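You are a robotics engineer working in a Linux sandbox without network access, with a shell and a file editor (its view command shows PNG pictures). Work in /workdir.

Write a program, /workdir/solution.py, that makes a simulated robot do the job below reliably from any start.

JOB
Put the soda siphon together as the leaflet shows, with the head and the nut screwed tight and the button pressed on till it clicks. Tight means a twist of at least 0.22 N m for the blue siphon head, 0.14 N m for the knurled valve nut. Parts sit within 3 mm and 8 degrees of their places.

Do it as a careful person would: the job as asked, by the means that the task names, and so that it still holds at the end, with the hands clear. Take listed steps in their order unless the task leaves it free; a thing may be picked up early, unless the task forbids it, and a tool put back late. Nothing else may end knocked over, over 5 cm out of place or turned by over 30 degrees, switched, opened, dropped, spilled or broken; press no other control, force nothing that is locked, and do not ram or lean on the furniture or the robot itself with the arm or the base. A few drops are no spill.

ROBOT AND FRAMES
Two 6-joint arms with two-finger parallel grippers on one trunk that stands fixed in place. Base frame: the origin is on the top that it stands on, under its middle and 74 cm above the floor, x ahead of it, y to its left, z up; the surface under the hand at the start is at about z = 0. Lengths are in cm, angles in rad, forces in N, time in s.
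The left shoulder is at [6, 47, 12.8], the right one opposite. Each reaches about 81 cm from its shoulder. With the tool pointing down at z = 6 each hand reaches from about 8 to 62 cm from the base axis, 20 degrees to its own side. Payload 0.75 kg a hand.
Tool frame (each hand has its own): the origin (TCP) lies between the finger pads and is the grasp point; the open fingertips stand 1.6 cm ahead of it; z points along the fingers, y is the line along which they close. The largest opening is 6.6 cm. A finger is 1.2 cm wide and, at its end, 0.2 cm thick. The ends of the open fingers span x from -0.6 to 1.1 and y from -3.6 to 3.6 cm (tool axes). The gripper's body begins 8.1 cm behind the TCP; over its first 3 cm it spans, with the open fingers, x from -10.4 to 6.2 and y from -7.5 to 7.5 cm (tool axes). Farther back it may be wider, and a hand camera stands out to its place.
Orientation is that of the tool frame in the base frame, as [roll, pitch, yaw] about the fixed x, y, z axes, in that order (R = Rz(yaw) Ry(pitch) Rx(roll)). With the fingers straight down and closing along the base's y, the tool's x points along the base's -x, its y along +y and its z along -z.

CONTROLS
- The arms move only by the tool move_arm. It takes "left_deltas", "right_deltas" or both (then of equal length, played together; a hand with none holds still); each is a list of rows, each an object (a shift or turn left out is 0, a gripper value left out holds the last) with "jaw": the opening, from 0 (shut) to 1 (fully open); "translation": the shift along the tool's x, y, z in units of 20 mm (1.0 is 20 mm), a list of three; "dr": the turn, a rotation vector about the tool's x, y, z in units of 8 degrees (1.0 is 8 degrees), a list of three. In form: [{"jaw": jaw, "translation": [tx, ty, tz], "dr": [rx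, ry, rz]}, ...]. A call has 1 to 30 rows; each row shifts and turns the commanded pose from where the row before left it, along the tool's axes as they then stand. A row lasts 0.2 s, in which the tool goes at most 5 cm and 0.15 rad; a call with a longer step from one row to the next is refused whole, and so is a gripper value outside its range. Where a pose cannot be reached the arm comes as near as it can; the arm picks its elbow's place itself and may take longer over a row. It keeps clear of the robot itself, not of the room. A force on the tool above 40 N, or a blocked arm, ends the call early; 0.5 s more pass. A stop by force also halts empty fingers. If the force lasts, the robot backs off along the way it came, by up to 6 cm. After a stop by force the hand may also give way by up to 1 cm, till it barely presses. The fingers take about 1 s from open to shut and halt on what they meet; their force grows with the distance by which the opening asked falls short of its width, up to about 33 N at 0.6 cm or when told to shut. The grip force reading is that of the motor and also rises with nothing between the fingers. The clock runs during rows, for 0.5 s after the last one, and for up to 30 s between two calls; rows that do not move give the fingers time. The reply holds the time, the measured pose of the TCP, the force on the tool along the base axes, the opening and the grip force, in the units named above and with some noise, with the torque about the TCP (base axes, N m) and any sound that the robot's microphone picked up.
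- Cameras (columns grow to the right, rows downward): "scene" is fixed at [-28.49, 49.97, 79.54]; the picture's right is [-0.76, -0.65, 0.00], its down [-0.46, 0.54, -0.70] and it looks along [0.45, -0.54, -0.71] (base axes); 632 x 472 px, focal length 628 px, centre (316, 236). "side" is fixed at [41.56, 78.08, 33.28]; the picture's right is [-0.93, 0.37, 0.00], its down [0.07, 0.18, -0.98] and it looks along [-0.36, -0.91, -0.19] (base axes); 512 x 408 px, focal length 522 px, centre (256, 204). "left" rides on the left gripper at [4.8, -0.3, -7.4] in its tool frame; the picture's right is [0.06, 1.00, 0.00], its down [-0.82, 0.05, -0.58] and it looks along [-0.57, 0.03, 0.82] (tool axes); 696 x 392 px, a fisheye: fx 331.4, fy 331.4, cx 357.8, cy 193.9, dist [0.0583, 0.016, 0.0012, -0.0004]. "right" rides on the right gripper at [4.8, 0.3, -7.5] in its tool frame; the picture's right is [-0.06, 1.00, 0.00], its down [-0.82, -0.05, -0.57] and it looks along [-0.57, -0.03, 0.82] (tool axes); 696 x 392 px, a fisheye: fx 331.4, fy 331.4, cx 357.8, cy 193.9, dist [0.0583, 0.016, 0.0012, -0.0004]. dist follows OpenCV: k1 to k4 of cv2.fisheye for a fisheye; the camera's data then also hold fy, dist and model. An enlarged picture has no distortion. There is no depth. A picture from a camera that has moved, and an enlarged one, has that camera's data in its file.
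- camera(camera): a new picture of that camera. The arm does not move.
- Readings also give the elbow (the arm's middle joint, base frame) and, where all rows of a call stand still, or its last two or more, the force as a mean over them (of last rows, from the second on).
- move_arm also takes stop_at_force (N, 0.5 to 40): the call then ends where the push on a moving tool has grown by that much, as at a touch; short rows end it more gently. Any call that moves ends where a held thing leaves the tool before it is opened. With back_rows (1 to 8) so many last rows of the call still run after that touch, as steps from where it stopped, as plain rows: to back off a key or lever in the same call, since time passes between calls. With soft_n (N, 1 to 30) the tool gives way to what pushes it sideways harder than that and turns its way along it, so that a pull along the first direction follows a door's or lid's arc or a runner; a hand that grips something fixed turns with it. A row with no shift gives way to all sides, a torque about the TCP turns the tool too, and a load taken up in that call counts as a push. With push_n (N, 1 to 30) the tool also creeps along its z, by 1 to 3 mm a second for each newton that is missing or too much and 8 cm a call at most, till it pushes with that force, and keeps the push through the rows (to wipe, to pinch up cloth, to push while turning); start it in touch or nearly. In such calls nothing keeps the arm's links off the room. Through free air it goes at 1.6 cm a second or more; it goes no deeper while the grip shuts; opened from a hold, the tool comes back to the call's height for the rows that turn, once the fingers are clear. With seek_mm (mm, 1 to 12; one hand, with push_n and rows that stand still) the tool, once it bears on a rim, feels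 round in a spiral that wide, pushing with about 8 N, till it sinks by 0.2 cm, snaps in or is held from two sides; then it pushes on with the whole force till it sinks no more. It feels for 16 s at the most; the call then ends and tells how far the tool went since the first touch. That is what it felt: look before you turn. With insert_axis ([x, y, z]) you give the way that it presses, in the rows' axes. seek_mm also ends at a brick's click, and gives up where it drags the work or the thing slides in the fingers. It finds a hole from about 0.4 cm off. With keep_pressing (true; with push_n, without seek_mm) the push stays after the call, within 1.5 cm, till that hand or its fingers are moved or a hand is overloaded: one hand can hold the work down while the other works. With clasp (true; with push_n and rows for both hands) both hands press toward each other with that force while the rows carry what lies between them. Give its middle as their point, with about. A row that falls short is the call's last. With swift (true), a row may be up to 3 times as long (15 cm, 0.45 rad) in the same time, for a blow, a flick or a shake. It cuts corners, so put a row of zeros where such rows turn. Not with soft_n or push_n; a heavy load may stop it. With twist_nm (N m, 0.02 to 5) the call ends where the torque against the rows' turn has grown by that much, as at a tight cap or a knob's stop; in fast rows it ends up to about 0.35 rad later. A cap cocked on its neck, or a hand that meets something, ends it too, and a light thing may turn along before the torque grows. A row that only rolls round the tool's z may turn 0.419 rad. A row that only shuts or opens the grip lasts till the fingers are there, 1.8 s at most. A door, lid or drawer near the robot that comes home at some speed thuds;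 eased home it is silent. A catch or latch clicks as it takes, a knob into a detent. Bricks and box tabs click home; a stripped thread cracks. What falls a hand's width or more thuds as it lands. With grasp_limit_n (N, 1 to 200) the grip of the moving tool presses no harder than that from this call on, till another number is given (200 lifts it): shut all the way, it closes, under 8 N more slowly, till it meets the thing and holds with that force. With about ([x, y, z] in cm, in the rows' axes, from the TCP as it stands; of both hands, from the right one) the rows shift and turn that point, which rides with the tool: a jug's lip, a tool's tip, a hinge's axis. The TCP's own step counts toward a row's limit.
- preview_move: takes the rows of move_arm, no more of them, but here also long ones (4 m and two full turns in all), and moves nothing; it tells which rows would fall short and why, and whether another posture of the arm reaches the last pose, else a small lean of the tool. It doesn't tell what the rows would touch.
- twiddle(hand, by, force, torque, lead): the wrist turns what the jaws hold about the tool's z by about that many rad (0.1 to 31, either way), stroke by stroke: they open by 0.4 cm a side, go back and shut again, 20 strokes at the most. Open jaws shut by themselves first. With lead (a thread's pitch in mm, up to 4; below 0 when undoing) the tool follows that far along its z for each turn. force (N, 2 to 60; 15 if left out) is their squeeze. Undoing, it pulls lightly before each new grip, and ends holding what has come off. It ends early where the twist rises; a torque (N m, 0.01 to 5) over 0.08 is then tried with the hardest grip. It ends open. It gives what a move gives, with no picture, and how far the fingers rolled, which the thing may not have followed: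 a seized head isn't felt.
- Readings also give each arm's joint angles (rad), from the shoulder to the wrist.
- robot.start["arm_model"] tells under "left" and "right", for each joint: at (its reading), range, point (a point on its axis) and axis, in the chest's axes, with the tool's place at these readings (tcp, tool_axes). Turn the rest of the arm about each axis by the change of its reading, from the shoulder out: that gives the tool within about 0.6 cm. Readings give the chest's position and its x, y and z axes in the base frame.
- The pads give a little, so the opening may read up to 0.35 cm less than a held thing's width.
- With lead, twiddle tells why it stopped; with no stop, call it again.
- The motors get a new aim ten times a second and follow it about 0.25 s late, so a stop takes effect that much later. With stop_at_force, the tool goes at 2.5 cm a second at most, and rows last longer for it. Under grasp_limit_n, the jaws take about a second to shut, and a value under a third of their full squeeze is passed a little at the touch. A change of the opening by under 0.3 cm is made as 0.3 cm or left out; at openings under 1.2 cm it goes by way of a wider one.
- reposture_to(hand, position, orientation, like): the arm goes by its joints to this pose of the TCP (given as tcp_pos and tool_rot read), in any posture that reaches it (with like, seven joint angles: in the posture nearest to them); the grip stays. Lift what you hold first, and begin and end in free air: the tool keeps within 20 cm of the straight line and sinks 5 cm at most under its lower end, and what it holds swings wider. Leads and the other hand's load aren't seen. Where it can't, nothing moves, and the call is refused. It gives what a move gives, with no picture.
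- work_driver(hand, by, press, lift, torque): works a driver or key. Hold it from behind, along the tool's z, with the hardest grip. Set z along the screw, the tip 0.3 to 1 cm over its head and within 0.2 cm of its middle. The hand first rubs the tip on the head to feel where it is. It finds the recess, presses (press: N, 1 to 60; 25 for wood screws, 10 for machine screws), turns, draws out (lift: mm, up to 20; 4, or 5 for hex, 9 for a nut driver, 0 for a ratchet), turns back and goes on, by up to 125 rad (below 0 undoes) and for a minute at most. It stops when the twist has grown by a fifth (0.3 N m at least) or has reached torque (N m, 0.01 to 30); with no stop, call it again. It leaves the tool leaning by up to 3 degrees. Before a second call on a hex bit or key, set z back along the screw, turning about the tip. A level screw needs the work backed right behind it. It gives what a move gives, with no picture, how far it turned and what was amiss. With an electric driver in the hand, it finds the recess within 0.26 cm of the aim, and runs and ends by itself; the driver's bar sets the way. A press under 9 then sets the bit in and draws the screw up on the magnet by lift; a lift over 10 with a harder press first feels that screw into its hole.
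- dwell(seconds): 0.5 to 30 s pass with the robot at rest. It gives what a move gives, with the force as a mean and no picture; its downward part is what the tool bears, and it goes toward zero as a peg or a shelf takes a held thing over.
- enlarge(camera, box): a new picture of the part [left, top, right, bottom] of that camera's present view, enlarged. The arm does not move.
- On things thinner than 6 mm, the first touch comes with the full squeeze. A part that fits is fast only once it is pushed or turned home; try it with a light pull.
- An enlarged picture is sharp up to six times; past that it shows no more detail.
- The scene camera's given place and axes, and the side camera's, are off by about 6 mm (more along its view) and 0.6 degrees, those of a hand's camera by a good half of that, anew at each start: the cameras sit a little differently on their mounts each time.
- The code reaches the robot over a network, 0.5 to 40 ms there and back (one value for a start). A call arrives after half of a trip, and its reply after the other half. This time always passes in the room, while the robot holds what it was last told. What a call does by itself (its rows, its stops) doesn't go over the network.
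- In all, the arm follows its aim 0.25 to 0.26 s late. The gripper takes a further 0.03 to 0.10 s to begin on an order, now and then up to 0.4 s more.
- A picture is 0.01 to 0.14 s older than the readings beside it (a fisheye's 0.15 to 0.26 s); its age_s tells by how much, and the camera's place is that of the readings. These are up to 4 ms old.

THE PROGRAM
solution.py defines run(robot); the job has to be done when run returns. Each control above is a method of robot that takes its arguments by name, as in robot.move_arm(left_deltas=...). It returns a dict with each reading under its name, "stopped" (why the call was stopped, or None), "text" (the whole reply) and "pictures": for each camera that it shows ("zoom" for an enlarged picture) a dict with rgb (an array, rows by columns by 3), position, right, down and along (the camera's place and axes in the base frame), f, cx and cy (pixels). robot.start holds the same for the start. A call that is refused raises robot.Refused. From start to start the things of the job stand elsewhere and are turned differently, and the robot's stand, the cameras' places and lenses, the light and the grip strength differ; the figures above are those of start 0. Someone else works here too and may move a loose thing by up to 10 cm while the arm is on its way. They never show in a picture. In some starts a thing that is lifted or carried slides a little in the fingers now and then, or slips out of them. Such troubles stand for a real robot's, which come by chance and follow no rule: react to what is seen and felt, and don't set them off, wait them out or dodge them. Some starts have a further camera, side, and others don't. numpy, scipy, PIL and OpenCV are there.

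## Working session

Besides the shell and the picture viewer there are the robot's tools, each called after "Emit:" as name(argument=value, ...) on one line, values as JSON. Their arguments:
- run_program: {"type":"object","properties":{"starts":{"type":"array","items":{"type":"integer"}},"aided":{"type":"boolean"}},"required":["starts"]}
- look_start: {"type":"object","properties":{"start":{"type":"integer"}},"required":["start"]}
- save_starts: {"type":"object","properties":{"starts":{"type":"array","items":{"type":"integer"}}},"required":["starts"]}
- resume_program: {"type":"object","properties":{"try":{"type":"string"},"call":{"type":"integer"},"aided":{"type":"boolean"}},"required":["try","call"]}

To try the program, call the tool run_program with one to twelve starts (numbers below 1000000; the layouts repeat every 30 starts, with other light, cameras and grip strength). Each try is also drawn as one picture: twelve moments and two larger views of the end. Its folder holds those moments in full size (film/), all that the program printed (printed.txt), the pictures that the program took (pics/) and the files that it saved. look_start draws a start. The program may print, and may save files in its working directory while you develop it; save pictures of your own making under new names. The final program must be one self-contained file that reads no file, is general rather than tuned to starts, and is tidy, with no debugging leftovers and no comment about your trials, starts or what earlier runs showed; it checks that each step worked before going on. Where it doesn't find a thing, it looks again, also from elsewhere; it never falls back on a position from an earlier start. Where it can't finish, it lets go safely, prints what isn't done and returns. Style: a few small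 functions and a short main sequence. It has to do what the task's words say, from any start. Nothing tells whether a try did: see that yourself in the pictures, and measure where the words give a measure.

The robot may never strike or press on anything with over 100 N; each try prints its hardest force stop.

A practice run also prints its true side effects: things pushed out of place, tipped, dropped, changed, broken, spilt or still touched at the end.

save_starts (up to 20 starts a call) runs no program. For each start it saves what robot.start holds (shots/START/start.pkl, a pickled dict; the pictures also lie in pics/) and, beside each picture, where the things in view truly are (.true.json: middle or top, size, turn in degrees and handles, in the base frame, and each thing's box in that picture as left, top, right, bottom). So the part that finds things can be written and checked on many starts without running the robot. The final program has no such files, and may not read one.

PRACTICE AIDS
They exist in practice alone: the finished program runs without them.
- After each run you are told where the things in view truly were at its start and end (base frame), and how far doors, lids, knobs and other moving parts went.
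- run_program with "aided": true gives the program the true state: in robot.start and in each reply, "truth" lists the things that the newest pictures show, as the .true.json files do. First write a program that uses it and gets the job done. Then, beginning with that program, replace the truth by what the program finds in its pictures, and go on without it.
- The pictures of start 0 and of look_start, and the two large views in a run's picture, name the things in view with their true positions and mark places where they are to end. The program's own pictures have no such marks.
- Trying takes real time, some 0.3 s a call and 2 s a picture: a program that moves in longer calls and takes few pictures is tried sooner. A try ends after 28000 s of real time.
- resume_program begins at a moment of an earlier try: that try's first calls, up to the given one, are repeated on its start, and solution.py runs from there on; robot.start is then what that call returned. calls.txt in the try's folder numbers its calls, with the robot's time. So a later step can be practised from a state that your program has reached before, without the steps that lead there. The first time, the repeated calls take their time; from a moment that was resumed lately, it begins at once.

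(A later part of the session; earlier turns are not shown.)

```bash
cd /workdir; grep -v "press " runs/022_start61/out.txt | cut -c1-200 | head -60; echo; grep -v "press " runs/022_start63/out.txt | cut -c1-200 | head -60
```

```text
CHECKPOINT bottle5 call 58 t 109.7
find bottle 63 [10.   29.    8.75] [10.17 28.6  -0.09] [0. 0. 1.] 0.78 terr [ 1.07 -0.1  -0.14] tilt 0
move bottle left (np.float64(-1.3482261452022066), 0) [20.  13.5 17.2] [-1.17 36.31 17.2   0.    0.  ]
pick bottle 66 left -1.35 0 [10.15 28.58 -0.13] [-0.01 -0.01 -0.03] 0.74 terr [ 1.05 -0.12 -0.18] tilt 0
[71] at grip p [10.2  28.66 17.05] e [ 0.05  0.08 -0.03] er [ 0.12 -0.02  0.29] lag [  5 -16 -15  -2  -6   1] F [1.1, 0.6, -6.5] M [0.4, 0.19, -0.01] o 6.6 0.1
[72] gripped p [10.2  28.54 17.19] e [ 0.04 -0.04  0.12] er [-0.3  -0.23  0.17] lag [  2 -14 -12   0  -4  -1] F [0.4, -0.7, -1.5] M [0.09, 0.11, -0.02] o 3.21 30.6
[73] lifted p [10.15 28.43 20.08] e [-0.01 -0.15  0.01] er [-0.02  0.11 -0.44] lag [  4 -27 -19   1   6   4] F [-0.2, -3.5, -15.6] M [-0.37, -0.15, -0.01] o 3.21 30.0
[80] put p [19.93 13.59 17.25] e [-0.07  0.09  0.3 ] er [-0.21  0.06  0.11] lag [ -3   5   3  -5 -11   2] F [-1.5, -1.9, 15.2] M [0.49, 0.11, 0.04] o 3.21 30.1
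find bottle 87 [19.94 13.43  8.75] [19.91 13.58 -0.08] [0. 0. 1.] 0.78 terr [ 1.01 -0.02 -0.13] tilt 0
CHECKPOINT tube5 call 87 t 166.5
find tube 91 [22.  32.   9.2] [21.93 32.22  0.39] [0. 0. 1.] 0.67 terr [ 0.93  0.02 -0.01] tilt 0
pick tube 94 left -0.75 0 [21.92 32.2   0.38] [-0.01 -0.02 -0.02] 0.61 terr [ 0.92  0.   -0.02] tilt 0
[96] at grip p [21.96 32.2  18.79] e [ 0.04 -0.   -0.03] er [-0.13 -0.12 -0.01] lag [-2  4  0  3 -2 -2] F [-0.4, 0.1, 8.7] M [0.29, 0.32, 0.02] o 6.6 0.1
[97] gripped p [21.96 32.2  18.75] e [ 0.04 -0.   -0.07] er [-0.05 -0.03 -0.01] lag [-2  3 -1  3 -2 -2] F [-0.7, 0.9, 8.1] M [0.23, 0.24, -0.02] o 1.04 30.4
[98] lifted p [21.88 32.27 25.36] e [-0.05  0.07  0.03] er [0.07 0.1  0.01] lag [ -2   5 -15   3   1  -3] F [-7.3, 6.5, -10.3] M [-0.33, -0.29, -0.01] o 1.03 29.9
CHECKPOINT tube_held call 98 t 182.2
held tube 101 [-0.08  0.01 18.4 ] [ 0.01 -0.   -1.  ] was [ 0.08  0.   18.42] [-0. -0. -1.] 0.87 terr [ 1.07 -0.04 -0.01] tilt 0
stack 102 [19.96 13.65 -0.1 ] [ 0.05  0.06 -0.03] 0.78 terr [ 1.06  0.05 -0.15] tilt 0
[104] above p [20.01 13.62 36.49] e [ 0.03  0.01 -0.  ] er [-0.31  0.14 -0.28] lag [  0 -29 -19   0   9   1] F [4.5, -12.5, 5.7] M [-0.07, -0.16, 0.11] o 1.03 29.8
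bears at 17.24 [17.2, 34.9] 1 [ 0.   0.  17.3]
[109] twist 0.40 z 17.23 j5 0.01 Fz 5.6 Mz 0.0 o 1.03
bears at 16.27 [16.3, 33.9] 0 [ 0.2  0.  16.3]
[116] twist 0.40 z 16.23 j5 -0.40 Fz -2.4 Mz 0.06 o 1.03
bears at 15.66 [15.7, 33.3] 0 [ 0.1  0.  15.7]
held tube 123 [-0.07 -0.03 18.39] [ 0.01  0.   -1.  ] was [-0.08  0.01 18.4 ] [ 0.01 -0.   -1.  ] 0.86 terr [ 0.98  0.05 -0.04] tilt 0
stack 124 [19.94 13.65 -0.03] [-0.02  0.   -0.03] 0.77 terr [ 1.04  0.05 -0.08] tilt 0
[126] above p [19.83 13.69 36.48] e [-0.05 -0.01 -0.01] er [-0.03  0.22  0.06] lag [ -2 -40   7  -2  -9  -5] F [5.8, -16.3, 12.9] M [0.38, 0.09, 0.04] o 1.03 30.1
bears at 18.09 [18.1, 35.7] 0 [-0.2  0.1 18.1]
[127] twist 0.40 z 18.10 j5 0.01 Fz 16.5 Mz -0.03 o 1.03
bears at 18.10 [18.1, 35.7] 0 [ 0.   0.2 18.1]
[128] twist 0.40 z 18.11 j5 -0.40 Fz 5.4 Mz -0.05 o 1.03
bears at 17.19 [17.2, 34.8] 0 [ 0.   0.1 17.2]
held tube 138 [-0.1   0.01 18.4 ] [ 0.01 -0.   -1.  ] was [-0.07 -0.03 18.39] [ 0.01  0.   -1.  ] 0.87 terr [ 1.02 -0.02 -0.  ] tilt 0
stack 139 [19.95 13.63 -0.04] [ 0.01 -0.02 -0.04] 0.74 terr [ 1.05  0.03 -0.09] tilt 0
[143] above p [20.07 13.52 36.55] e [-0.01 -0.01  0.05] er [-0.09 -0.05 -0.29] lag [ -3 -34   1   7   4   0] F [6.2, -17.9, 12.6] M [-0.24, -0.18, 0.04] o 1.03 29.8
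bears at 18.15 [18.1, 35.8] 0 [ 0.1 -0.1 18.2]
[144] twist 0.40 z 18.16 j5 -0.00 Fz 6.1 Mz -0.01 o 1.03
bears at 17.70 [17.7, 35.3] 0 [ 0.2 -0.1 17.7]
[147] twist 0.40 z 17.57 j5 -0.39 Fz 5.1 Mz -0.02 o 1.03
bears at 15.56 [15.6, 33.2] 0 [ 0.2  0.  15.6]
held tube 164 [-0.07 -0.01 18.4 ] [ 0.01 -0.   -1.  ] was [-0.1   0.01 18.4 ] [ 0.01 -0.   -1.  ] 0.86 terr [ 0.98 -0.03 -0.02] tilt 0
stack 165 [19.94 13.63 -0.03] [-0.01  0.01 -0.03] 0.74 terr [ 1.04  0.03 -0.08] tilt 0
[170] above p [19.83 13.56 36.67] e [-0.08  0.09  0.16] er [-0.34 -0.1   0.06] lag [  2   8 -23   2  11   1] F [-4.2, 14.8, -14.1] M [-0.12, -0.13, 0.03] o 1.07 29.3
bears at 17.35 [17.3, 35.0] 1 [-0.2 -0.1 17.4]
[173] twist 0.40 z 17.31 j5 0.01 Fz 14.5 Mz 0.02 o 1.07
bears at 17.31 [17.3, 35.0] 0 [ 0.1 -0.1 17.3]
[174] twist 0.40 z 17.32 j5 -0.39 Fz 2.1 Mz -0.04 o 1.07
bears at 15.41 [15.4, 33.1] 0 [ 0.   0.  15.4]
held tube 190 [-0.07 -0.02 18.41] [ 0.01 -0.   -1.  ] was [-0.07 -0.01 18.4 ] [ 0.01 -0.   -1.  ] 0.87 terr [0.98 0.01 0.02] tilt 0
stack 191 [19.92 13.63 -0.03] [-0.02 -0.   -0.03] 0.75 terr [ 1.02  0.03 -0.08] tilt 0
[196] above p [20.13 13.71 36.57] e [ 0.08 -0.02  0.06] er [0.13 0.03 0.05] lag [  4  -3 -12  -4   0  -5] F [-8.6, 19.1, -20.1] M [-0.44, -0.1, -0.03] o 1.07 29.9
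bears at 17.33 [17.3, 35.0] 0 [ 0.   0.  17.4]
[199] twist 0.40 z 17.33 j5 0.01 Fz 16.5 Mz -0.04 o 1.07
bears at 17.33 [17.4, 35.0] 0 [ 0.   0.1 17.4]
[200] twist 0.40 z 17.36 j5 -0.39 Fz 2.0 Mz -0.03 o 1.07
bears at 16.32 [16.3, 34.0] 0 [ 0.2  0.1 16.3]
TROUBLE 207 the tube does not go on {'bottle': ([18.9, 13.6, 8.8], 0), 'tube': ([19.1, 13.7, 27.4], 0), 'seal': ([30.4, 10.8, 0.5], 0), 'pin': ([21.0, 25.8, 6.4], 0), 'head': ([4.8, 15.0, 1.6], 105), 
wall 351 s cpu 28 s

CHECKPOINT bottle5 call 58 t 108.6
find bottle 63 [28.5  -1.    8.75] [28.6  -1.1  -0.05] [0. 0. 1.] 0.77 terr [-0.2  0.  -0.1] tilt 0
move bottle left (np.float64(-1.131538451833974), 0.3) [ 5.01 16.8  17.31] [-1.6  30.22 17.31  0.    0.3 ]
pick bottle 66 left -1.13 0.3 [28.56 -1.05 -0.08] [-0.04  0.05 -0.03] 0.74 terr [-0.24  0.05 -0.13] tilt 0
[68] at grip p [28.48 -0.8  17.28] e [ 0.04 -0.02  0.06] er [ 0.19 -0.2  -0.2 ] lag [  3  -8   7   1 -12  -1] F [-0.8, 2.8, 4.1] M [0.27, 0.22, 0.04] o 6.6 0.0
[69] gripped p [28.48 -0.83 17.25] e [ 0.04 -0.05  0.03] er [ 0.19 -0.2  -0.2 ] lag [  2 -10   8   1 -11  -1] F [-3.2, 7.2, 2.6] M [-0.12, 0.09, 0.03] o 3.37 33.5
[70] lifted p [28.35 -1.06 20.26] e [-0.09 -0.28  0.04] er [-0.37  0.09 -0.2 ] lag [  1 -56 -17  -2  -3   5] F [-1.3, 1.7, -14.8] M [-0.23, -0.25, -0.05] o 3.21 33.4
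[75] put p [ 4.92 16.75 17.29] e [-0.09 -0.05 -0.08] er [ 0.04 -0.02 -0.26] lag [ 1 -1  1 -3 -4  5] F [0.2, -1.5, 9.9] M [0.51, -0.16, 0.11] o 3.21 33.2
find bottle 82 [ 4.84 16.48  8.75] [ 4.82 16.3  -0.08] [0. 0. 1.] 0.77 terr [-0.48 -0.3  -0.13] tilt 0
CHECKPOINT tube5 call 82 t 159.0
find tube 86 [20.5 22.5  9.2] [20.49 22.15  0.38] [0. 0. 1.] 0.67 terr [-0.51 -0.05 -0.02] tilt 0
pick tube 89 left -1.04 0 [20.48 22.14  0.35] [-0.01 -0.   -0.03] 0.68 terr [-0.52 -0.06 -0.05] tilt 0
[92] at grip p [20.48 22.17 18.71] e [-0.    0.02 -0.09] er [0.24 0.05 0.08] lag [ -3 -25   1  -1   3   1] F [2.2, -6.9, -0.8] M [-0.34, -0.1, 0.0] o 6.6 0.1
[93] gripped p [20.52 22.29 18.63] e [ 0.03  0.14 -0.17] er [0.39 0.01 0.14] lag [ -2 -24  -3   1   3   1] F [5.4, -11.7, 4.3] M [0.33, 0.07, 0.03] o 1.06 32.9
[94] lifted p [20.55 22.15 25.08] e [ 0.07  0.   -0.22] er [ 0.06  0.25 -0.09] lag [  1  -2 -20   0   9   2] F [-3.8, 6.3, -9.5] M [-0.26, -0.27, 0.03] o 1.06 33.4
CHECKPOINT tube_held call 94 t 174.9
held tube 97 [-0.12 -0.01 18.27] [ 0.  0. -1.] was [-0.09 -0.02 18.36] [ 0.  0. -1.] 0.83 terr [-0.47 -0.24 -0.04] tilt 0
stack 98 [ 4.87 16.35 -0.12] [ 0.05  0.04 -0.03] 0.78 terr [-0.43 -0.25 -0.17] tilt 0
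[103] above p [ 4.83 16.45 36.41] e [-0.02 -0.    0.04] er [ 0.02 -0.12 -0.12] lag [  1   1 -13   0   2  -1] F [1.0, 8.4, -5.9] M [0.11, 0.06, -0.04] o 1.06 33.2
bears at 17.52 [17.6, 35.2] 0 [ 0.1 -0.2 17.6]
[106] twist 0.40 z 17.40 j5 0.00 Fz 2.0 Mz 0.04 o 1.06
bears at 16.88 [16.9, 34.6] 0 [ 0.  -0.1 17. ]
[109] twist 0.40 z 16.78 j5 -0.39 Fz 8.0 Mz 0.04 o 1.06
bears at 16.70 [16.8, 34.4] 0 [ 0.   0.  16.8]
held tube 115 [-0.11 -0.03 18.26] [ 0. -0. -1.] was [-0.12 -0.01 18.27] [ 0.  0. -1.] 0.85 terr [-0.45 -0.26 -0.04] tilt 0
stack 116 [ 4.86 16.36 -0.01] [-0.01  0.01 -0.01] 0.77 terr [-0.44 -0.24 -0.06] tilt 0
[121] above p [ 4.67 16.49 36.45] e [-0.06 -0.04  0.09] er [ 0.05  0.06 -0.13] lag [  2 -29   7  -4  -9   4] F [-0.5, -5.5, 3.7] M [-0.07, 0.1, -0.02] o 1.06 32.8
bears at 17.16 [17.2, 34.8] 0 [-0.1  0.  17.2]
[126] twist 0.40 z 17.16 j5 0.00 Fz 4.5 Mz 0.04 o 1.06
bears at 16.30 [16.4, 34.0] 0 [ 0.1  0.  16.4]
[132] twist 0.40 z 16.18 j5 -0.39 Fz 1.2 Mz 0.04 o 1.06
TROUBLE 156 the tube finds nothing under it {'bottle': ([5.3, 16.6, 8.8], 0), 'tube': ([5.2, 16.5, 20.9], 0), 'seal': ([15.3, -1.7, 0.5], 0), 'pin': ([21.0, 15.8, 6.4], 0), 'head': ([1.1, -15.7, 1.6],
CHECKPOINT tube4 call 157 t 239.3
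CHECKPOINT tube_held call 157 t 239.3
held tube 160 [-0.14 -0.04 18.22] [ 0. -0. -1.] was [-0.11 -0.03 18.26] [ 0. -0. -1.] 0.85 terr [-0.49 -0.22 -0.06] tilt 0
stack 161 [ 4.83 16.36 -0.02] [-0.03  0.01 -0.02] 0.78 terr [-0.47 -0.24 -0.07] tilt 0
[166] above p [ 4.88 16.4  36.3 ] e [ 0.05 -0.07 -0.03] er [-0.28  0.07  0.27] lag [-1 -1 -3  1  2 -6] F [0.2, -3.6, 8.5] M [0.34, -0.07, 0.07] o 1.06 32.9
bears at 17.41 [17.4, 35.1] 0 [ 0.  -0.1 17.4]
[171] twist 0.40 z 17.41 j5 0.01 Fz 12.6 Mz 0.03 o 1.06
bears at 17.41 [17.4, 35.0] 0 [-0.1 -0.1 17.4]
[172] twist 0.40 z 17.41 j5 -0.39 Fz 6.8 Mz 0.08 o 1.06
bears at 16.84 [16.9, 34.5] 0 [ 0.1 -0.1 16.9]
held tube 180 [-0.12 -0.02 18.24] [ 0.  0. -1.] was [-0.14 -0.04 18.22] [ 0. -0. -1.] 0.83 terr [-0.46 -0.22 -0.11] tilt 0
stack 181 [ 4.87 16.36 -0.03] [ 0.04 -0.   -0.03] 0.78 terr [-0.43 -0.24 -0.08] tilt 0
[186] above p [ 4.64 16.49 36.2 ] e [-0.09 -0.04 -0.14] er [ 0.12 -0.1  -0.  ] lag [  1  -4 -18   4   7   3] F [1.7, 11.2, -14.1] M [-0.31, -0.08, -0.05] o 1.06 32.6
bears at 17.47 [17.5, 35.1] 0 [ 0.  -0.1 17.5]
[189] twist 0.40 z 17.37 j5 0.00 Fz 13.6 Mz 0.04 o 1.06
bears at 17.37 [17.4, 35.0] 0 [ 0.  -0.1 17.4]
[190] twist 0.40 z 17.38 j5 -0.39 Fz 4.1 Mz 0.01 o 1.06
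bears at 16.19 [16.2, 33.8] 0 [-0.1 -0.1 16.2]
held tube 202 [-0.16 -0.   18.27] [ 0. -0. -1.] was [-0.12 -0.02 18.24] [ 0.  0. -1.] 0.85 terr [-0.45 -0.17 -0.02] tilt 0
stack 203 [ 4.87 16.36 -0.04] [-0.   -0.   -0.04] 0.78 terr [-0.43 -0.24 -0.09] tilt 0
[205] above p [ 4.94 16.4  36.34] e [-0.02  0.01 -0.03] er [-0.06 -0.08 -0.01] lag [ -6 -30   1   7  -3  -4] F [-1.2, -16.7, 14.1] M [0.32, -0.11, 0.05] o 1.06 32.9
bears at 18.07 [18.1, 35.7] 0 [ 0.2 -0.1 18.1]
[206] twist 0.40 z 18.05 j5 0.00 Fz 15.6 Mz 0.04 o 1.06
bears at 18.05 [18.1, 35.7] 0 [ 0.1 -0.1 18.1]
[207] twist 0.40 z 18.04 j5 -0.40 Fz 5.1 Mz 0.06 o 1.06
bears at 16.69 [16.8, 34.4] 0 [ 0.2 -0.2 16.8]
held tube 219 [-0.14  0.01 18.25] [ 0. -0. -1.] was [-0.16 -0.   18.27] [ 0. -0. -1.] 0.84 terr [-0.46 -0.26 -0.1 ] tilt 0
stack 220 [ 4.88 16.36 -0.04] [ 0.01 -0.   -0.04] 0.78 terr [-0.42 -0.24 -0.09] tilt 0
```

```bash
cd /workdir; sed -n '/CHECKPOINT tube_held/,$p' runs/022_start62/out.txt | grep -v "gripped\|lifted\|CHECKPOINT" | sed 's/ er \[.*F \[/ F [/' | cut -c1-150 | head -330
```

```text
held tube 97 [ 0.01  0.03 18.09] [ 0.   -0.01 -1.  ] was [ 0.02 -0.05 18.44] [-0.  0. -1.] 0.81 terr [ 0.35  0.13 -0.08] tilt 1
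stack 98 [ 20.32 -19.5   -0.03] [-0.03 -0.08 -0.05] 0.76 terr [ 0.32  0.1  -0.08] tilt 0
[103] above p [ 20.38 -19.37  36.2 ] e [0.03 0.1  0.01] F [-7.0, -10.6, -15.2] M [0.4, -0.2, -0.1] o 1.04 33.3
[104] press 13 z 35.56 e [ 0.02  0.06 -0.14] Fz 13.7
[105] press 13 z 35.46 e [-0.04  0.08 -0.08] Fz 12.6
bears at 17.37 [17.5, 35.1] 0 [ 0.   0.  17.5]
[106] twist 0.40 z 17.33 j5 -0.01 Fz -1.9 Mz -0.05 o 1.04
[107] press 13 z 35.02 e [ 0.06  0.02 -0.02] Fz 13.0
[108] press 13 z 34.78 e [ 0.1   0.01 -0.11] Fz 12.3
[109] press 13 z 34.71 e [-0.12  0.05 -0.03] Fz 11.1
bears at 16.62 [16.7, 34.3] 0 [-0.1  0.1 16.7]
[110] twist 0.40 z 16.62 j5 0.39 Fz 7.0 Mz -0.02 o 1.04
[111] press 13 z 34.21 e [ 0.13 -0.03 -0.28] Fz 6.6
[112] press 13 z 34.03 e [ 0.05 -0.01 -0.2 ] Fz 12.0
[113] press 13 z 33.93 e [ 0.04  0.03 -0.15] Fz 11.9
bears at 15.84 [15.9, 33.5] 0 [ 0.   0.1 15.9]
held tube 118 [ 0.02 -0.03 18.04] [ 0. -0. -1.] was [ 0.01  0.03 18.09] [ 0.   -0.01 -1.  ] 0.83 terr [ 0.39  0.14 -0.08] tilt 0
stack 119 [ 20.31 -19.5   -0.04] [-0.01  0.   -0.04] 0.79 terr [ 0.31  0.1  -0.09] tilt 0
[124] above p [ 20.28 -19.29  35.99] e [ 0.13  0.05 -0.15] F [-4.5, -4.9, -2.9] M [0.08, -0.02, 0.0] o 1.04 32.6
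[125] press 13 z 35.58 e [ 0.04  0.18 -0.06] Fz 14.5
[126] press 13 z 35.42 e [ 0.13  0.09 -0.07] Fz 13.7
[127] press 13 z 35.26 e [ 0.04  0.15 -0.08] Fz 13.1
[128] press 13 z 35.16 e [ 0.01  0.11 -0.03] Fz 13.6
bears at 17.12 [17.1, 34.8] 0 [-0.1  0.1 17.2]
[129] twist 0.40 z 17.03 j5 0.00 Fz 10.8 Mz 0.04 o 1.04
[130] press 13 z 35.01 e [ 0.01  0.1  -0.03] Fz 12.6
bears at 16.97 [17.0, 34.6] 0 [-0.2  0.2 17. ]
[131] twist 0.40 z 16.99 j5 0.41 Fz 2.5 Mz 0.0 o 1.06
[132] press 13 z 34.51 e [ 0.05  0.09 -0.09] Fz 12.4
[133] press 13 z 34.45 e [0.07 0.08 0.  ] Fz 5.5
[134] press 13 z 34.01 e [ 0.08  0.05 -0.13] Fz 13.1
[135] press 13 z 34.01 e [-0.05  0.12  0.02] Fz 7.2
[136] press 13 z 33.59 e [ 0.06  0.05 -0.16] Fz 11.3
[137] press 13 z 33.42 e [-0.01  0.07 -0.18] Fz 12.5
[138] press 13 z 33.42 e [-0.01  0.12 -0.03] Fz 2.7
[139] press 13 z 32.93 e [ 0.09  0.1  -0.09] Fz 11.7
[140] press 13 z 32.81 e [ 0.08  0.03 -0.06] Fz 12.0
[141] press 13 z 32.68 e [ 0.08  0.03 -0.04] Fz 11.3
[142] press 13 z 32.47 e [ 0.04  0.06 -0.1 ] Fz 11.4
[143] press 13 z 32.37 e [ 0.01  0.06 -0.05] Fz 11.3
[144] press 13 z 32.16 e [-0.02  0.06 -0.1 ] Fz 12.2
[145] press 13 z 32.12 e [-0.01  0.07 -0.  ] Fz 11.2
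bears at 14.08 [14.0, 31.7] 0 [-0.2  0.2 14.1]
held tube 150 [ 0.02 -0.09 18.06] [ 0. -0. -1.] was [ 0.02 -0.03 18.04] [ 0. -0. -1.] 0.83 terr [ 0.39  0.14 -0.06] tilt 1
stack 151 [ 20.3  -19.5   -0.06] [-0.   -0.01 -0.06] 0.77 terr [ 0.3   0.1  -0.11] tilt 0
[156] above p [ 20.34 -19.45  36.09] e [-0.01  0.03 -0.07] F [-2.8, -2.8, -2.5] M [0.35, -0.3, -0.14] o 1.06 33.0
[157] press 13 z 35.46 e [ 0.09  0.18 -0.2 ] Fz 13.2
[158] press 13 z 35.34 e [ 0.11  0.12 -0.16] Fz 12.5
[159] press 13 z 35.26 e [-0.01  0.23 -0.1 ] Fz 13.5
bears at 17.20 [17.2, 34.9] 1 [ 0.   0.1 17.3]
[160] twist 0.40 z 17.14 j5 -0.01 Fz 13.2 Mz 0.11 o 1.06
bears at 17.14 [17.2, 34.8] 1 [ 0.   0.1 17.2]
[161] twist 0.40 z 17.15 j5 0.39 Fz 9.8 Mz 0.04 o 1.06
[162] press 13 z 35.19 e [-0.04  0.09 -0.02] Fz 12.7
bears at 17.13 [17.2, 34.8] 0 [-0.1  0.  17.2]
held tube 167 [ 0.01 -0.06 18.05] [ 0. -0. -1.] was [ 0.02 -0.09 18.06] [ 0. -0. -1.] 0.82 terr [ 0.42  0.07 -0.1 ] tilt 1
stack 168 [ 20.31 -19.5   -0.05] [ 0.   -0.   -0.05] 0.78 terr [ 0.31  0.1  -0.1 ] tilt 0
[170] above p [ 20.15 -19.58  36.18] e [-0.03 -0.05  0.03] F [8.6, 13.6, 10.6] M [0.35, -0.13, -0.04] o 1.06 32.9
[171] press 13 z 36.16 e [-0.03 -0.06  0.17] Fz 7.2
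[172] press 13 z 35.70 e [ 0.01  0.06 -0.05] Fz 14.1
[173] press 13 z 35.51 e [ 0.05  0.11 -0.1 ] Fz 13.6
[174] press 13 z 35.34 e [ 0.03  0.07 -0.11] Fz 13.9
[175] press 13 z 35.22 e [-0.    0.02 -0.08] Fz 14.1
[176] press 13 z 35.10 e [ 0.08  0.06 -0.06] Fz 12.8
[177] press 13 z 34.98 e [ 0.09  0.01 -0.03] Fz 12.8
[178] press 13 z 34.77 e [ 0.    0.14 -0.09] Fz 12.6
[179] press 13 z 34.63 e [ 0.07  0.07 -0.08] Fz 11.9
[180] press 13 z 34.50 e [ 0.09  0.08 -0.06] Fz 13.2
[182] press 13 z 20.86 e [ 0.04 -0.02  0.05] Fz 6.3
[183] press 13 z 20.62 e [0.01 0.06 0.09] Fz 5.7
[184] press 13 z 20.32 e [-0.04  0.    0.1 ] Fz 6.3
[185] press 13 z 20.16 e [-0.01  0.1   0.22] Fz 8.0
[186] press 13 z 19.76 e [-0.01  0.1   0.03] Fz 7.9
[187] press 13 z 19.59 e [-0.02  0.14  0.07] Fz 11.4
[188] press 13 z 19.58 e [-0.01  0.15  0.21] Fz 11.1
bears at 1.54 [1.5, 19.1] 0 [ 0.1 -0.1  1.5]
find seal 195 [ 3.5  -7.5   0.45] [ 2.8  -7.29 -0.03] [0. 0. 1.] 0.74 terr [-0.4   0.41 -0.08] tilt 0
move seal right (np.float64(2.1211175319972146), 0.55) [ 9.99 -8.83  1.8 ] [ 1.47 38.38  1.8   2.01  0.55]
pick seal 198 right 2.12 0.55 [ 2.64 -7.25 -0.03] [-0.16  0.04 -0.  ] 0.76 terr [-0.56  0.45 -0.08] tilt 0
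[203] at grip p [ 2.93 -7.61  1.86] e [0.01 0.09 0.09] F [-3.1, 6.3, 4.3] M [0.33, -0.3, -0.52] o 6.58 0.1
TROUBLE 204 the fingers missed the seal {'bottle': ([20.0, -19.6, 8.8], 0), 'tube': ([20.0, -19.7, 10.3], 0), 'seal': ([3.2, -7.7, 0.5], 0), 'pin': ([
find seal 211 [ 2.8  -7.29  0.42] [ 2.78 -7.26 -0.04] [0. 0. 1.] 0.77 terr [-0.42  0.44 -0.09] tilt 0
move seal right (np.float64(2.121713615670509), 0.55) [ 9.99 -8.83  1.8 ] [ 1.47 38.38  1.8   2.01  0.55]
pick seal 214 right 2.12 0.55 [ 2.62 -7.28 -0.04] [-0.16 -0.01 -0.  ] 0.75 terr [-0.58  0.42 -0.09] tilt 0
[219] at grip p [ 2.93 -7.66  1.85] e [0.04 0.06 0.09] F [2.4, 14.2, -2.7] M [-0.09, 0.19, 0.11] o 6.58 0.1
[225] press 9 z 2.27 e [0.12 0.2  0.12] Fz 2.4
[226] press 9 z 1.94 e [0.09 0.07 0.07] Fz 6.4
[227] press 9 z 1.85 e [0.08 0.04 0.12] Fz 4.9
[228] press 9 z 1.67 e [0.11 0.05 0.12] Fz 5.4
[228] put p [10.1  -8.78  1.67] e [0.11 0.05 0.12] F [0.4, 2.4, 5.4] M [-0.28, 0.27, 0.15] o 2.72 4.0
find seal 235 [ 9.65 -8.94  0.45] [ 9.83 -8.56 -0.04] [0. 0. 1.] 0.72 terr [-0.27  0.44 -0.09] tilt 0
pick seal 238 right 1.71 0 [ 9.75 -8.62 -0.09] [-0.08 -0.06 -0.04] 0.68 terr [-0.35  0.38 -0.14] tilt 0
[243] at grip p [ 9.64 -8.65  1.59] e [-0.11 -0.03 -0.04] F [0.0, 1.0, -6.9] M [-0.35, 0.0, 0.05] o 6.6 0.1
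held seal 248 [ 0.1  -0.11  2.  ] [ 0.01 -0.   -1.  ] was [-0.02  0.    1.68] [ 0. -0. -1.] 0.51 terr [ 0.27  0.28 -0.21] tilt 1
stack 249 [ 20.29 -19.48  -0.  ] [-0.   -0.14 -0.  ] 0.57 terr [ 0.29  0.12 -0.05] tilt 0
[254] above p [ 20.27 -19.38  21.79] e [ 0.08 -0.03  0.05] F [-4.4, -8.5, -5.9] M [0.35, -0.19, -0.09] o 2.76 5.2
[255] press 8 z 21.31 e [ 0.03 -0.05  0.07] Fz 6.8
[256] press 8 z 21.12 e [ 0.04 -0.01  0.03] Fz 6.5
[257] press 8 z 20.94 e [ 0.02  0.04 -0.  ] Fz 7.3
[258] press 8 z 20.79 e [-0.    0.02 -0.  ] Fz 2.9
[259] press 8 z 20.77 e [-0.01  0.02  0.2 ] Fz 9.6
bears at 18.77 [18.9, 19.8] 1 [ 0.  -0.1 10.5]
look_down 265 [ 20.32 -19.51  -0.01] [ 0.04 -0.06 -0.01] 0.65 terr [ 0.32  0.09 -0.06] tilt 0 18.770851785785837 [18.9, 19.8] 1 -50.0
[267] press 31 z 21.94 e [-0.16  0.05 -0.03] Fz 7.8
[268] press 31 z 21.43 e [-0.06  0.1  -0.04] Fz 7.4
[269] press 31 z 21.23 e [0.06 0.11 0.26] Fz 11.4
[270] press 31 z 20.84 e [0.06 0.16 0.37] Fz 19.8
[271] press 31 z 20.54 e [0.01 0.17 0.53] Fz 21.1
[272] press 31 z 20.40 e [0.03 0.17 0.81] Fz 27.6
[273] press 31 z 20.41 e [0.04 0.17 0.96] Fz 31.2
tamp seal miss -0.09 [17.9, 18.8] 0 [0.1 0.  9.6]
find head 281 [18.  11.   3.3] [17.99 13.37  3.33] [ 0.08 -0.96 -0.27] 0.64 terr [-1.76 -0.    0.84] tilt 105
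move head right (np.float64(-1.4907789260123792), -0.72) [18.13 -1.86  2.41] [ 1.31 46.74  2.41  1.53  0.92]
pick head 286 right -1.49 -0.72 [17.8  13.22  3.11] [-0.19 -0.14 -0.21] 0.69 terr [-1.96 -0.16  0.69] tilt 105
[291] at grip p [17.93 11.2   3.31] e [-0.01 -0.06 -0.21] F [-5.2, -14.7, 1.1] M [0.29, -0.18, -0.28] o 6.58 0.1
[298] press 9 z 2.70 e [-0.02 -0.01 -0.  ] Fz 5.0
[299] press 9 z 2.55 e [-0.11 -0.05  0.01] Fz 2.9
[300] press 9 z 2.39 e [0.11 0.07 0.11] Fz 2.0
[301] press 9 z 2.09 e [ 0.16 -0.03  0.1 ] Fz 6.4
[301] put p [18.29 -1.89  2.09] e [ 0.16 -0.03  0.1 ] F [2.3, 2.8, 6.4] M [-0.14, 0.22, 0.33] o 4.68 31.7
find head 308 [17.98 -1.78  3.3 ] [18.25 -1.5  -0.05] [0. 0. 1.] 0.69 terr [ 0.75  1.7  -0.05] tilt 0
pick head 311 right 1.31 0 [18.22 -1.5  -0.06] [-0.03 -0.01 -0.01] 0.69 terr [ 0.72  1.7  -0.06] tilt 0
[313] at grip p [18.25 -1.47  2.36] e [0.02 0.03 0.07] F [1.6, 2.5, 6.3] M [-0.39, 0.17, 0.01] o 6.56 0.0
held head 319 [0.27 0.08 2.7 ] [-0.01 -0.01 -1.  ] was [ 0.04 -0.01  2.42] [-0.  0. -1.] 0.67 terr [-1.35 -0.63  0.1 ] tilt 1
stack 320 [ 20.26 -19.61  -0.01] [-0.06 -0.1  -0.01] 0.56 terr [ 0.26 -0.01 -0.06] tilt 0
[325] above p [ 20.01 -19.76  22.51] e [-0.01 -0.06  0.07] F [3.5, 2.6, -4.5] M [-0.38, 0.31, 0.07] o 4.66 32.5
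[326] press 13 z 22.02 e [-0.08 -0.01  0.08] Fz 5.6
[327] press 13 z 21.62 e [ 0.02 -0.09 -0.01] Fz 6.6
[328] press 13 z 21.31 e [-0.12  0.01 -0.06] Fz 6.1
[329] press 13 z 21.10 e [-0.05  0.05  0.02] Fz 6.8
[330] press 13 z 20.69 e [ 0.03 -0.02 -0.13] Fz 5.0
[331] press 13 z 20.50 e [-0.01 -0.09  0.01] Fz 5.7
[332] press 13 z 20.25 e [-0.05 -0.04  0.07] Fz 7.5
[333] press 13 z 20.24 e [-0.07 -0.04  0.29] Fz 9.6
[334] press 13 z 20.21 e [-0.07 -0.03  0.41] Fz 11.3
bears at 17.51 [17.5, 24.2] 1 [ 1.6  0.5 12. ]
[335] twist 0.40 z 17.05 j5 -2.30 Fz 5.4 Mz 0.06 o 4.66
[336] press 13 z 19.67 e [ 0.12 -0.1   0.2 ] Fz 14.5
bears at 16.97 [16.9, 23.6] 0 [ 1.8  0.1 11.4]
[337] press 18 z 19.65 e [ 0.16 -0.11  0.34] Fz 21.7
[338] twist 0.55 z 16.89 j5 -1.75 Fz 23.4 Mz 0.2 o 4.66
[339] twist 0.15 z 16.88 j5 -1.60 Fz 18.3 Mz 0.19 o 4.66
[340] press 28 z 19.56 e [ 0.08 -0.11  0.69] Fz 26.5
[341] twist 0.15 z 16.85 j5 -1.44 Fz 26.7 Mz 0.2 o 4.68
[342] press 32 z 19.56 e [ 0.07 -0.12  0.91] Fz 30.8
[343] twist 0.15 z 16.84 j5 -1.29 Fz 27.1 Mz 0.19 o 4.68
[344] press 32 z 19.51 e [ 0.07 -0.07  1.07] Fz 33.9
[345] twist 0.15 z 16.79 j5 -1.15 Fz 32.8 Mz 0.21 o 4.68
[346] twist 0.15 z 16.77 j5 -1.00 Fz 36.5 Mz 0.21 o 4.68
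[347] twist 0.15 z 16.75 j5 -0.85 Fz 30.3 Mz 0.23 o 4.68
[348] twist 0.15 z 16.74 j5 -0.68 Fz 22.1 Mz 0.2 o 4.68
[349] press 32 z 19.44 e [ 0.03 -0.04  1.44] Fz 38.0
[350] twist 0.15 z 16.56 j5 -0.54 Fz 30.2 Mz 0.18 o 4.68
[351] twist 0.15 z 16.54 j5 -0.39 Fz 30.9 Mz 0.22 o 4.68
[352] twist 0.15 z 16.53 j5 -0.24 Fz 28.8 Mz 0.19 o 4.68
[353] twist 0.15 z 16.51 j5 -0.09 Fz 27.7 Mz 0.2 o 4.68
[354] twist 0.15 z 16.51 j5 0.06 Fz 26.2 Mz 0.2 o 4.68
[355] twist 0.15 z 16.48 j5 0.22 Fz 23.9 Mz 0.14 o 4.68
[356] twist 0.15 z 16.45 j5 0.36 Fz 22.3 Mz 0.12 o 4.66
[357] twist 0.15 z 16.43 j5 0.51 Fz 16.2 Mz 0.1 o 4.66
[358] twist 0.15 z 16.41 j5 0.66 Fz 16.3 Mz 0.1 o 4.66
[359] twist 0.15 z 16.39 j5 0.81 Fz 16.7 Mz 0.09 o 4.66
[360] twist 0.15 z 16.37 j5 0.96 Fz 17.4 Mz 0.12 o 4.66
[361] twist 0.15 z 16.36 j5 1.10 Fz 20.9 Mz 0.16 o 4.68
[362] twist 0.15 z 16.33 j5 1.26 Fz 16.4 Mz 0.11 o 4.68
[363] twist 0.15 z 16.32 j5 1.41 Fz 20.6 Mz 0.13 o 4.68
[364] twist 0.15 z 16.31 j5 1.56 Fz 17.9 Mz 0.11 o 4.68
[365] twist 0.15 z 16.29 j5 1.70 Fz 20.8 Mz 0.14 o 4.68
[366] twist 0.15 z 16.28 j5 1.85 Fz 21.6 Mz 0.13 o 4.68
[367] twist 0.15 z 16.25 j5 2.01 Fz 18.5 Mz 0.1 o 4.68
[368] twist 0.15 z 16.24 j5 2.15 Fz 23.5 Mz 0.15 o 4.68
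[369] twist 0.15 z 16.23 j5 2.30 Fz 20.9 Mz 0.08 o 4.68
[370] twist 0.15 z 16.21 j5 2.45 Fz 17.7 Mz 0.04 o 4.68
[371] twist 0.15 z 16.19 j5 2.60 Fz 23.0 Mz 0.1 o 4.68
[372] twist 0.15 z 16.19 j5 2.75 Fz 25.1 Mz 0.16 o 4.68
look_down 379 [ 20.41 -19.45   0.03] [0.08 0.   0.03] 0.59 terr [ 0.31  0.15 -0.02] tilt 0 16.658880261215774 [16.7, 23.3] 0 -52.0
[383] at grip p [ 20.35 -19.46  19.01] e [-0.06 -0.01 -0.  ] F [0.4, 2.3, -8.5] M [0.44, -0.16, -0.12] o 6.56 0.0
[385] press 18 z 19.11 e [0.01 0.09 0.6 ] Fz 24.9
[386] twist 0.55 z 16.70 j5 -0.01 Fz 18.1 Mz 0.11 o 4.78
[387] twist 0.55 z 16.62 j5 0.54 Fz 22.4 Mz 0.15 o 4.78
[388] twist 0.55 z 16.57 j5 1.09 Fz 24.0 Mz 0.24 o 4.78
[389] twist 0.15 z 16.56 j5 1.24 Fz 23.3 Mz 0.17 o 4.78
[390] twist 0.15 z 16.54 j5 1.39 Fz 20.4 Mz 0.15 o 4.78
[391] twist 0.15 z 16.53 j5 1.54 Fz 17.4 Mz 0.16 o 4.78
[392] twist 0.15 z 16.53 j5 1.69 Fz 18.1 Mz 0.14 o 4.78
[393] twist 0.15 z 16.52 j5 1.84 Fz 17.5 Mz 0.14 o 4.78
[394] twist 0.15 z 16.51 j5 1.99 Fz 22.3 Mz 0.24 o 4.78
[395] twist 0.15 z 16.50 j5 2.14 Fz 20.0 Mz 0.16 o 4.78
[396] twist 0.15 z 16.52 j5 2.29 Fz 14.3 Mz 0.12 o 4.78
[397] twist 0.15 z 16.50 j5 2.44 Fz 11.9 Mz 0.08 o 4.78
[398] twist 0.15 z 16.48 j5 2.59 Fz 16.9 Mz 0.18 o 4.78
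[399] twist 0.15 z 16.48 j5 2.74 Fz 18.8 Mz 0.18 o 4.78
look_down 407 [ 20.42 -19.42   0.02] [ 0.13 -0.07  0.02] 0.63 terr [ 0.32 -0.02 -0.03] tilt 0 16.5013168675548 [16.5, 23.1] 0 -54.0
[411] at grip p [ 20.46 -19.33  18.84] e [ 0.04  0.09 -0.01] F [0.1, 3.0, -8.8] M [0.34, -0.38, -0.06] o 6.58 0.1
[413] press 18 z 18.92 e [-0.06  0.2   0.56] Fz 11.4
[414] press 18 z 18.82 e [-0.02  0.27  0.74] Fz 25.9
[415] press 18 z 18.78 e [-0.01  0.29  0.85] Fz 25.5
[416] twist 0.55 z 16.37 j5 -2.22 Fz 24.8 Mz 0.2 o 4.68
[417] twist 0.55 z 16.34 j5 -1.67 Fz 21.4 Mz 0.05 o 4.68
[418] twist 0.55 z 16.28 j5 -1.12 Fz 24.7 Mz 0.12 o 4.68
[419] twist 0.55 z 16.23 j5 -0.57 Fz 23.6 Mz 0.17 o 4.68
[420] twist 0.55 z 16.15 j5 -0.01 Fz 19.8 Mz 0.17 o 4.68
[421] twist 0.55 z 16.13 j5 0.54 Fz 18.6 Mz 0.12 o 4.68
[422] twist 0.55 z 16.11 j5 1.09 Fz 15.3 Mz 0.13 o 4.68
[423] twist 0.55 z 16.04 j5 1.64 Fz 19.0 Mz 0.21 o 4.68
[424] twist 0.55 z 16.00 j5 2.18 Fz 15.5 Mz 0.21 o 4.68
[425] twist 0.55 z 15.95 j5 2.74 Fz 16.1 Mz 0.17 o 4.68
look_down 432 [ 20.61 -19.28   0.07] [ 0.16 -0.07  0.07] 0.61 terr [0.31 0.02 0.02] tilt 0 16.23871121145318 [16.2, 22.8] 0 -57.0
[434] at grip p [ 20.57 -19.24  18.54] e [-0.03  0.04 -0.05] F [0.7, 0.3, 6.3] M [-0.42, 0.2, 0.08] o 6.56 0.1
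[436] press 18 z 18.54 e [-0.1   0.04  0.16] Fz 16.6
[437] twist 0.55 z 16.22 j5 -0.61 Fz 11.6 Mz 0.11 o 4.8
[438] twist 0.55 z 16.19 j5 -0.06 Fz 6.6 Mz 0.04 o 4.8
[439] twist 0.55 z 16.17 j5 0.49 Fz 12.1 Mz 0.15 o 4.8
[440] twist 0.55 z 16.11 j5 1.03 Fz 15.8 Mz 0.18 o 4.8
[441] twist 0.55 z 16.08 j5 1.58 Fz 16.5 Mz 0.19 o 4.8
[442] twist 0.55 z 16.05 j5 2.14 Fz 13.5 Mz 0.15 o 4.8
[443] twist 0.55 z 16.02 j5 2.68 Fz 14.9 Mz 0.15 o 4.8
[444] twist 0.16 z 15.98 j5 2.85 Fz 18.0 Mz 0.13 o 4.8
look_down 452 [ 20.97 -19.24   0.03] [ 0.1  -0.19  0.03] 0.6 terr [ 0.27  0.06 -0.02] tilt 0 16.047209547479827 [16.1, 22.7] 0 -63.0
[456] at grip p [ 20.94 -19.19  18.46] e [-0.03  0.05  0.06] F [-1.9, 0.9, -10.0] M [0.42, -0.1, -0.1] o 6.6 0.0
[458] press 18 z 18.43 e [-0.05  0.07  0.54] Fz 22.9
[459] twist 0.55 z 15.98 j5 -2.22 Fz 17.1 Mz 0.15 o 4.68
[460] twist 0.55 z 15.90 j5 -1.67 Fz 23.5 Mz 0.21 o 4.68
[461] twist 0.55 z 15.83 j5 -1.14 Fz 19.6 Mz 0.51 o 4.68
[465] STOPPED stopped in row 7 (right hand): the force on the tool passed its limit at 40 N (the readings are from after the stop); the commanded pose
TROUBLE 465 the right arm was stopped: stopped in row 7 (right hand): the force on the tool passed its limit at 40 N (the readings are from after the 
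find pin 472 [  4.5  -20.5    6.35] [  3.76 -20.35   4.02] [0. 0. 1.] 0.81 terr [-0.24  0.45 -0.03] tilt 0
pick pin 475 right 1.65 0 [  3.72 -20.4    4.04] [-0.04 -0.05  0.02] 0.85 terr [-0.28  0.4  -0.01] tilt 0
[477] at grip p [  3.68 -20.46   8.78] e [-0.03 -0.06  0.04] F [-1.2, 0.7, 7.3] M [-0.46, -0.06, 0.06] o 6.56 0.0
held pin 482 [-0.11 -0.05  4.65] [-0.02  0.   -1.  ] was [-0.05  0.    4.74] [-0. -0. -1.] 0.94 terr [ 0.36  0.28 -0.29] tilt 0
stack 483 [ 21.38 -19.22  -0.03] [ 0.18 -0.05 -0.03] 0.54 terr [ 0.28  0.08 -0.08] tilt 0
[486] above p [ 21.27 -19.46  27.87] e [-0.04 -0.03  0.02] F [9.5, 12.5, 9.2] M [-0.35, 0.35, 0.1] o 0.48 33.4
[487] press 13 z 27.63 e [-0.02  0.07 -0.06] Fz 6.4
[488] press 13 z 27.26 e [ 0.07  0.02 -0.16] Fz 6.6
[489] press 13 z 27.04 e [ 0.01  0.07 -0.11] Fz 9.3
[490] press 13 z 26.89 e [-0.04  0.01 -0.1 ] Fz 8.7
[491] press 13 z 26.70 e [-0.04  0.04 -0.11] Fz 8.7
[492] press 13 z 26.57 e [-0.06  0.03 -0.07] Fz 9.3
[493] press 13 z 26.53 e [0.   0.04 0.05] Fz 9.5
[494] press 13 z 26.32 e [ 0.02  0.01 -0.01] Fz 8.5
[495] press 13 z 26.15 e [0.03 0.03 0.01] Fz 8.9
[496] press 13 z 26.06 e [0.03 0.03 0.09] Fz 8.3
[497] press 13 z 25.79 e [-0.    0.05  0.01] Fz 8.5
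[498] press 13 z 25.66 e [-0.    0.04  0.07] Fz 7.7
[499] press 13 z 25.42 e [-0.02  0.02  0.05] Fz 8.5
[500] press 13 z 25.24 e [-0.01  0.03  0.06] Fz 7.6
[501] press 13 z 24.91 e [-0.02  0.05 -0.05] Fz 8.1
[502] press 13 z 24.76 e [-0.01  0.05  0.01] Fz 8.1
[503] press 13 z 24.63 e [-0.02  0.04  0.08] Fz 9.6
[504] press 13 z 24.63 e [-0.06  0.03  0.24] Fz 9.0
[505] press 13 z 24.61 e [-0.05  0.03  0.38] Fz 16.3
bears at 19.97 [20.2, 24.9] 2 [ 0.   0.  13.8]
find nut 513 [19.   20.5   0.85] [19.24 20.68 -0.  ] [0. 0. 1.] 0.63 terr [-0.06  0.08 -0.05] tilt 0
move nut left (np.float64(-0.6348291148195693), 0) [14.   -0.    1.95] [-1.4  47.68  1.95  0.    0.  ]
pick nut 516 left -0.63 0 [19.25 20.76  0.  ] [0.02 0.07 0.  ] 0.62 terr [-0.05  0.16 -0.05] tilt 0
[519] at grip p [19.28 20.82  1.9 ] e [ 0.03  0.06 -0.05] F [1.1, -0.8, 5.5] M [0.05, -0.13, -0.05] o 6.6 0.1
[525] press 9 z 2.38 e [ 0.07 -0.04  0.08] Fz 4.8
[526] press 9 z 2.31 e [ 0.09 -0.03  0.18] Fz 6.2
[527] press 9 z 2.16 e [-0.05 -0.01  0.18] Fz 6.3
[528] press 9 z 1.99 e [-0.09 -0.14  0.17] Fz 6.0
[529] press 9 z 1.74 e [-0.06 -0.05  0.06] Fz 4.8
[529] put p [13.94 -0.05  1.74] e [-0.06 -0.05  0.06] F [0.8, -0.2, 4.8] M [0.36, 0.16, 0.03] o 3.06 33.0
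find nut 537 [13.95 -0.07  0.85] [13.66 -0.06  0.01] [0. 0. 1.] 0.65 terr [-0.34  0.24 -0.04] tilt 0
pick nut 540 right 0.7 0 [13.7  -0.09 -0.01] [ 0.04 -0.03 -0.02] 0.6 terr [-0.3   0.21 -0.06] tilt 0
[545] at grip p [13.74  0.14  1.96] e [0.04 0.23 0.02] F [2.6, 14.9, -5.9] M [-0.36, 0.21, -0.03] o 6.6 0.1
held nut 551 [0.44 0.06 2.22] [-0.03  0.01 -1.  ] was [ 0.19 -0.01  1.97] [-0.    0.01 -1.  ] 0.6 terr [0.3  0.01 0.15] tilt 1
stack 552 [ 21.34 -19.4    0.04] [-0.02 -0.25  0.04] 0.56 terr [ 0.24 -0.   -0.01] tilt 0
[557] above p [ 20.99 -19.52  27.43] e [-0.01  0.04 -0.07] F [1.2, 2.1, -5.1] M [-0.4, 0.22, 0.05] o 3.08 32.6
[558] press 13 z 27.04 e [ 0.07 -0.05  0.04] Fz 8.0
[559] press 13 z 26.75 e [-0.04 -0.04 -0.04] Fz 7.2
[560] press 13 z 26.48 e [ 0.04 -0.01 -0.07] Fz 7.6
[561] press 13 z 26.23 e [ 0.05 -0.01 -0.09] Fz 8.7
[562] press 13 z 26.02 e [ 0.04  0.02 -0.12] Fz 7.2
[563] press 13 z 25.77 e [ 0.02 -0.   -0.13] Fz 7.7
[564] press 13 z 25.59 e [ 0.01 -0.01 -0.1 ] Fz 7.7
[565] press 13 z 25.35 e [-0.02 -0.04 -0.11] Fz 7.4
[566] press 13 z 25.25 e [-0.01 -0.01  0.02] Fz 6.0
[567] press 13 z 24.98 e [-0.   -0.01  0.04] Fz 7.7
[568] press 13 z 24.87 e [-0.02 -0.05  0.15] Fz 11.1
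[569] press 13 z 24.85 e [-0.03 -0.03  0.28] Fz 16.4
bears at 22.61 [22.6, 24.3] 0 [ 0.  -0.1 14.7]
[570] twist 0.40 z 22.29 j5 -2.31 Fz 4.4 Mz 0.05 o 3.08
[571] press 13 z 24.11 e [ 0.01 -0.03 -0.09] Fz 7.9
[572] press 13 z 24.13 e [ 0.01 -0.08  0.14] Fz 10.2
[573] press 13 z 24.09 e [-0.   -0.03  0.26] Fz 17.7
bears at 21.86 [21.9, 23.6] 0 [ 0.   0.  13.9]
[574] twist 0.55 z 21.86 j5 -1.77 Fz 20.6 Mz 0.1 o 3.08
[575] twist 0.55 z 21.84 j5 -1.23 Fz 21.4 Mz 0.14 o 3.08
[576] twist 0.55 z 21.83 j5 -0.69 Fz 22.1 Mz 0.15 o 3.08
[577] twist 0.55 z 21.78 j5 -0.13 Fz 19.1 Mz 0.12 o 3.08
[578] twist 0.55 z 21.77 j5 0.43 Fz 19.9 Mz 0.13 o 3.08
[579] twist 0.55 z 21.72 j5 0.98 Fz 17.0 Mz 0.04 o 3.08
[580] twist 0.55 z 21.71 j5 1.54 Fz 10.4 Mz 0.0 o 3.08
[581] twist 0.55 z 21.70 j5 2.09 Fz 2.4 Mz 0.02 o 3.08
[582] twist 0.55 z 21.68 j5 2.64 Fz 3.6 Mz 0.0 o 3.08
[583] twist 0.20 z 21.66 j5 2.83 Fz 9.3 Mz 0.1 o 3.08
look_down 590 [ 21.41 -19.44   0.01] [ 0.02 -0.09  0.01] 0.59 terr [ 0.31 -0.04 -0.04] tilt 0 21.77710659075696 [21.7, 23.4] 0 -83.0
[591] at grip p [ 21.39 -19.47  23.64] e [-0.02 -0.03 -0.09] F [7.9, 11.9, 7.0] M [-0.44, 0.17, 0.02] o 6.6 0.0
[593] press 18 z 23.60 e [-0.11  0.02  0.38] Fz 11.6
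[594] press 18 z 23.55 e [-0.12  0.07  0.59] Fz 22.3
[595] twist 0.55 z 21.67 j5 -2.22 Fz 18.1 Mz 0.13 o 3.0
[596] twist 0.55 z 21.64 j5 -1.67 Fz 16.9 Mz 0.13 o 3.0
[597] twist 0.55 z 21.62 j5 -1.11 Fz 21.5 Mz 0.14 o 3.0
[598] twist 0.55 z 21.58 j5 -0.56 Fz 18.3 Mz 0.05 o 3.0
[599] twist 0.55 z 21.56 j5 -0.01 Fz 15.3 Mz 0.09 o 2.98
[600] twist 0.55 z 21.52 j5 0.54 Fz 12.8 Mz 0.08 o 2.98
[601] twist 0.55 z 21.51 j5 1.09 Fz 12.3 Mz 0.06 o 2.98
[602] twist 0.55 z 21.49 j5 1.64 Fz 11.0 Mz 0.12 o 3.0
[603] twist 0.55 z 21.47 j5 2.19 Fz 5.3 Mz 0.05 o 3.0
[604] twist 0.55 z 21.42 j5 2.74 Fz 1.8 Mz 0.01 o 2.98
look_down 611 [ 21.43 -19.46  -0.02] [ 0.09 -0.14 -0.02] 0.57 terr [ 0.33 -0.06 -0.07] tilt 0 21.645803762706134 [21.6, 23.3] 0 -84.0
[613] at grip p [ 21.43 -19.48  23.64] e [-0.   -0.02  0.04] F [-0.4, 2.4, -8.5] M [0.44, -0.14, -0.03] o 6.6 0.1
[615] press 18 z 23.70 e [-0.11  0.13  0.61] Fz 24.2
[616] press 18 z 23.60 e [-0.06  0.12  0.65] Fz 24.6
[617] press 18 z 23.53 e [-0.08  0.12  0.74] Fz 25.3
[618] twist 0.55 z 21.39 j5 -2.22 Fz 20.7 Mz 0.11 o 3.08
[619] twist 0.55 z 21.34 j5 -1.66 Fz 24.3 Mz 0.12 o 3.08
[620] twist 0.55 z 21.33 j5 -1.11 Fz 21.7 Mz 0.12 o 3.08
[621] twist 0.55 z 21.29 j5 -0.56 Fz 16.3 Mz 0.06 o 3.08
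[622] twist 0.55 z 21.25 j5 -0.01 Fz 12.4 Mz 0.06 o 3.08
[623] twist 0.55 z 21.23 j5 0.54 Fz 14.7 Mz 0.06 o 3.08
[624] twist 0.55 z 21.21 j5 1.09 Fz 12.1 Mz 0.05 o 3.08
[625] twist 0.55 z 21.19 j5 1.64 Fz 10.8 Mz 0.1 o 3.08
[626] twist 0.55 z 21.19 j5 2.19 Fz 6.7 Mz 0.05 o 3.08
[627] twist 0.55 z 21.16 j5 2.74 Fz 8.3 Mz 0.04 o 3.08
look_down 634 [ 21.49 -19.41  -0.03] [ 0.05 -0.05 -0.03] 0.56 terr [ 0.29 -0.01 -0.08] tilt 0 21.514500934655306 [21.5, 23.2] 0 -84.0
[638] at grip p [ 21.48 -19.47  23.74] e [-0.01 -0.06  0.27] F [-5.1, -6.7, -5.1] M [0.13, -0.01, -0.08] o 6.6 0.0
[640] press 18 z 23.62 e [-0.04  0.11  0.66] Fz 23.8
[641] press 18 z 23.51 e [-0.04  0.12  0.7 ] Fz 25.9
[642] press 18 z 23.39 e [-0.04  0.12  0.73] Fz 24.4
```

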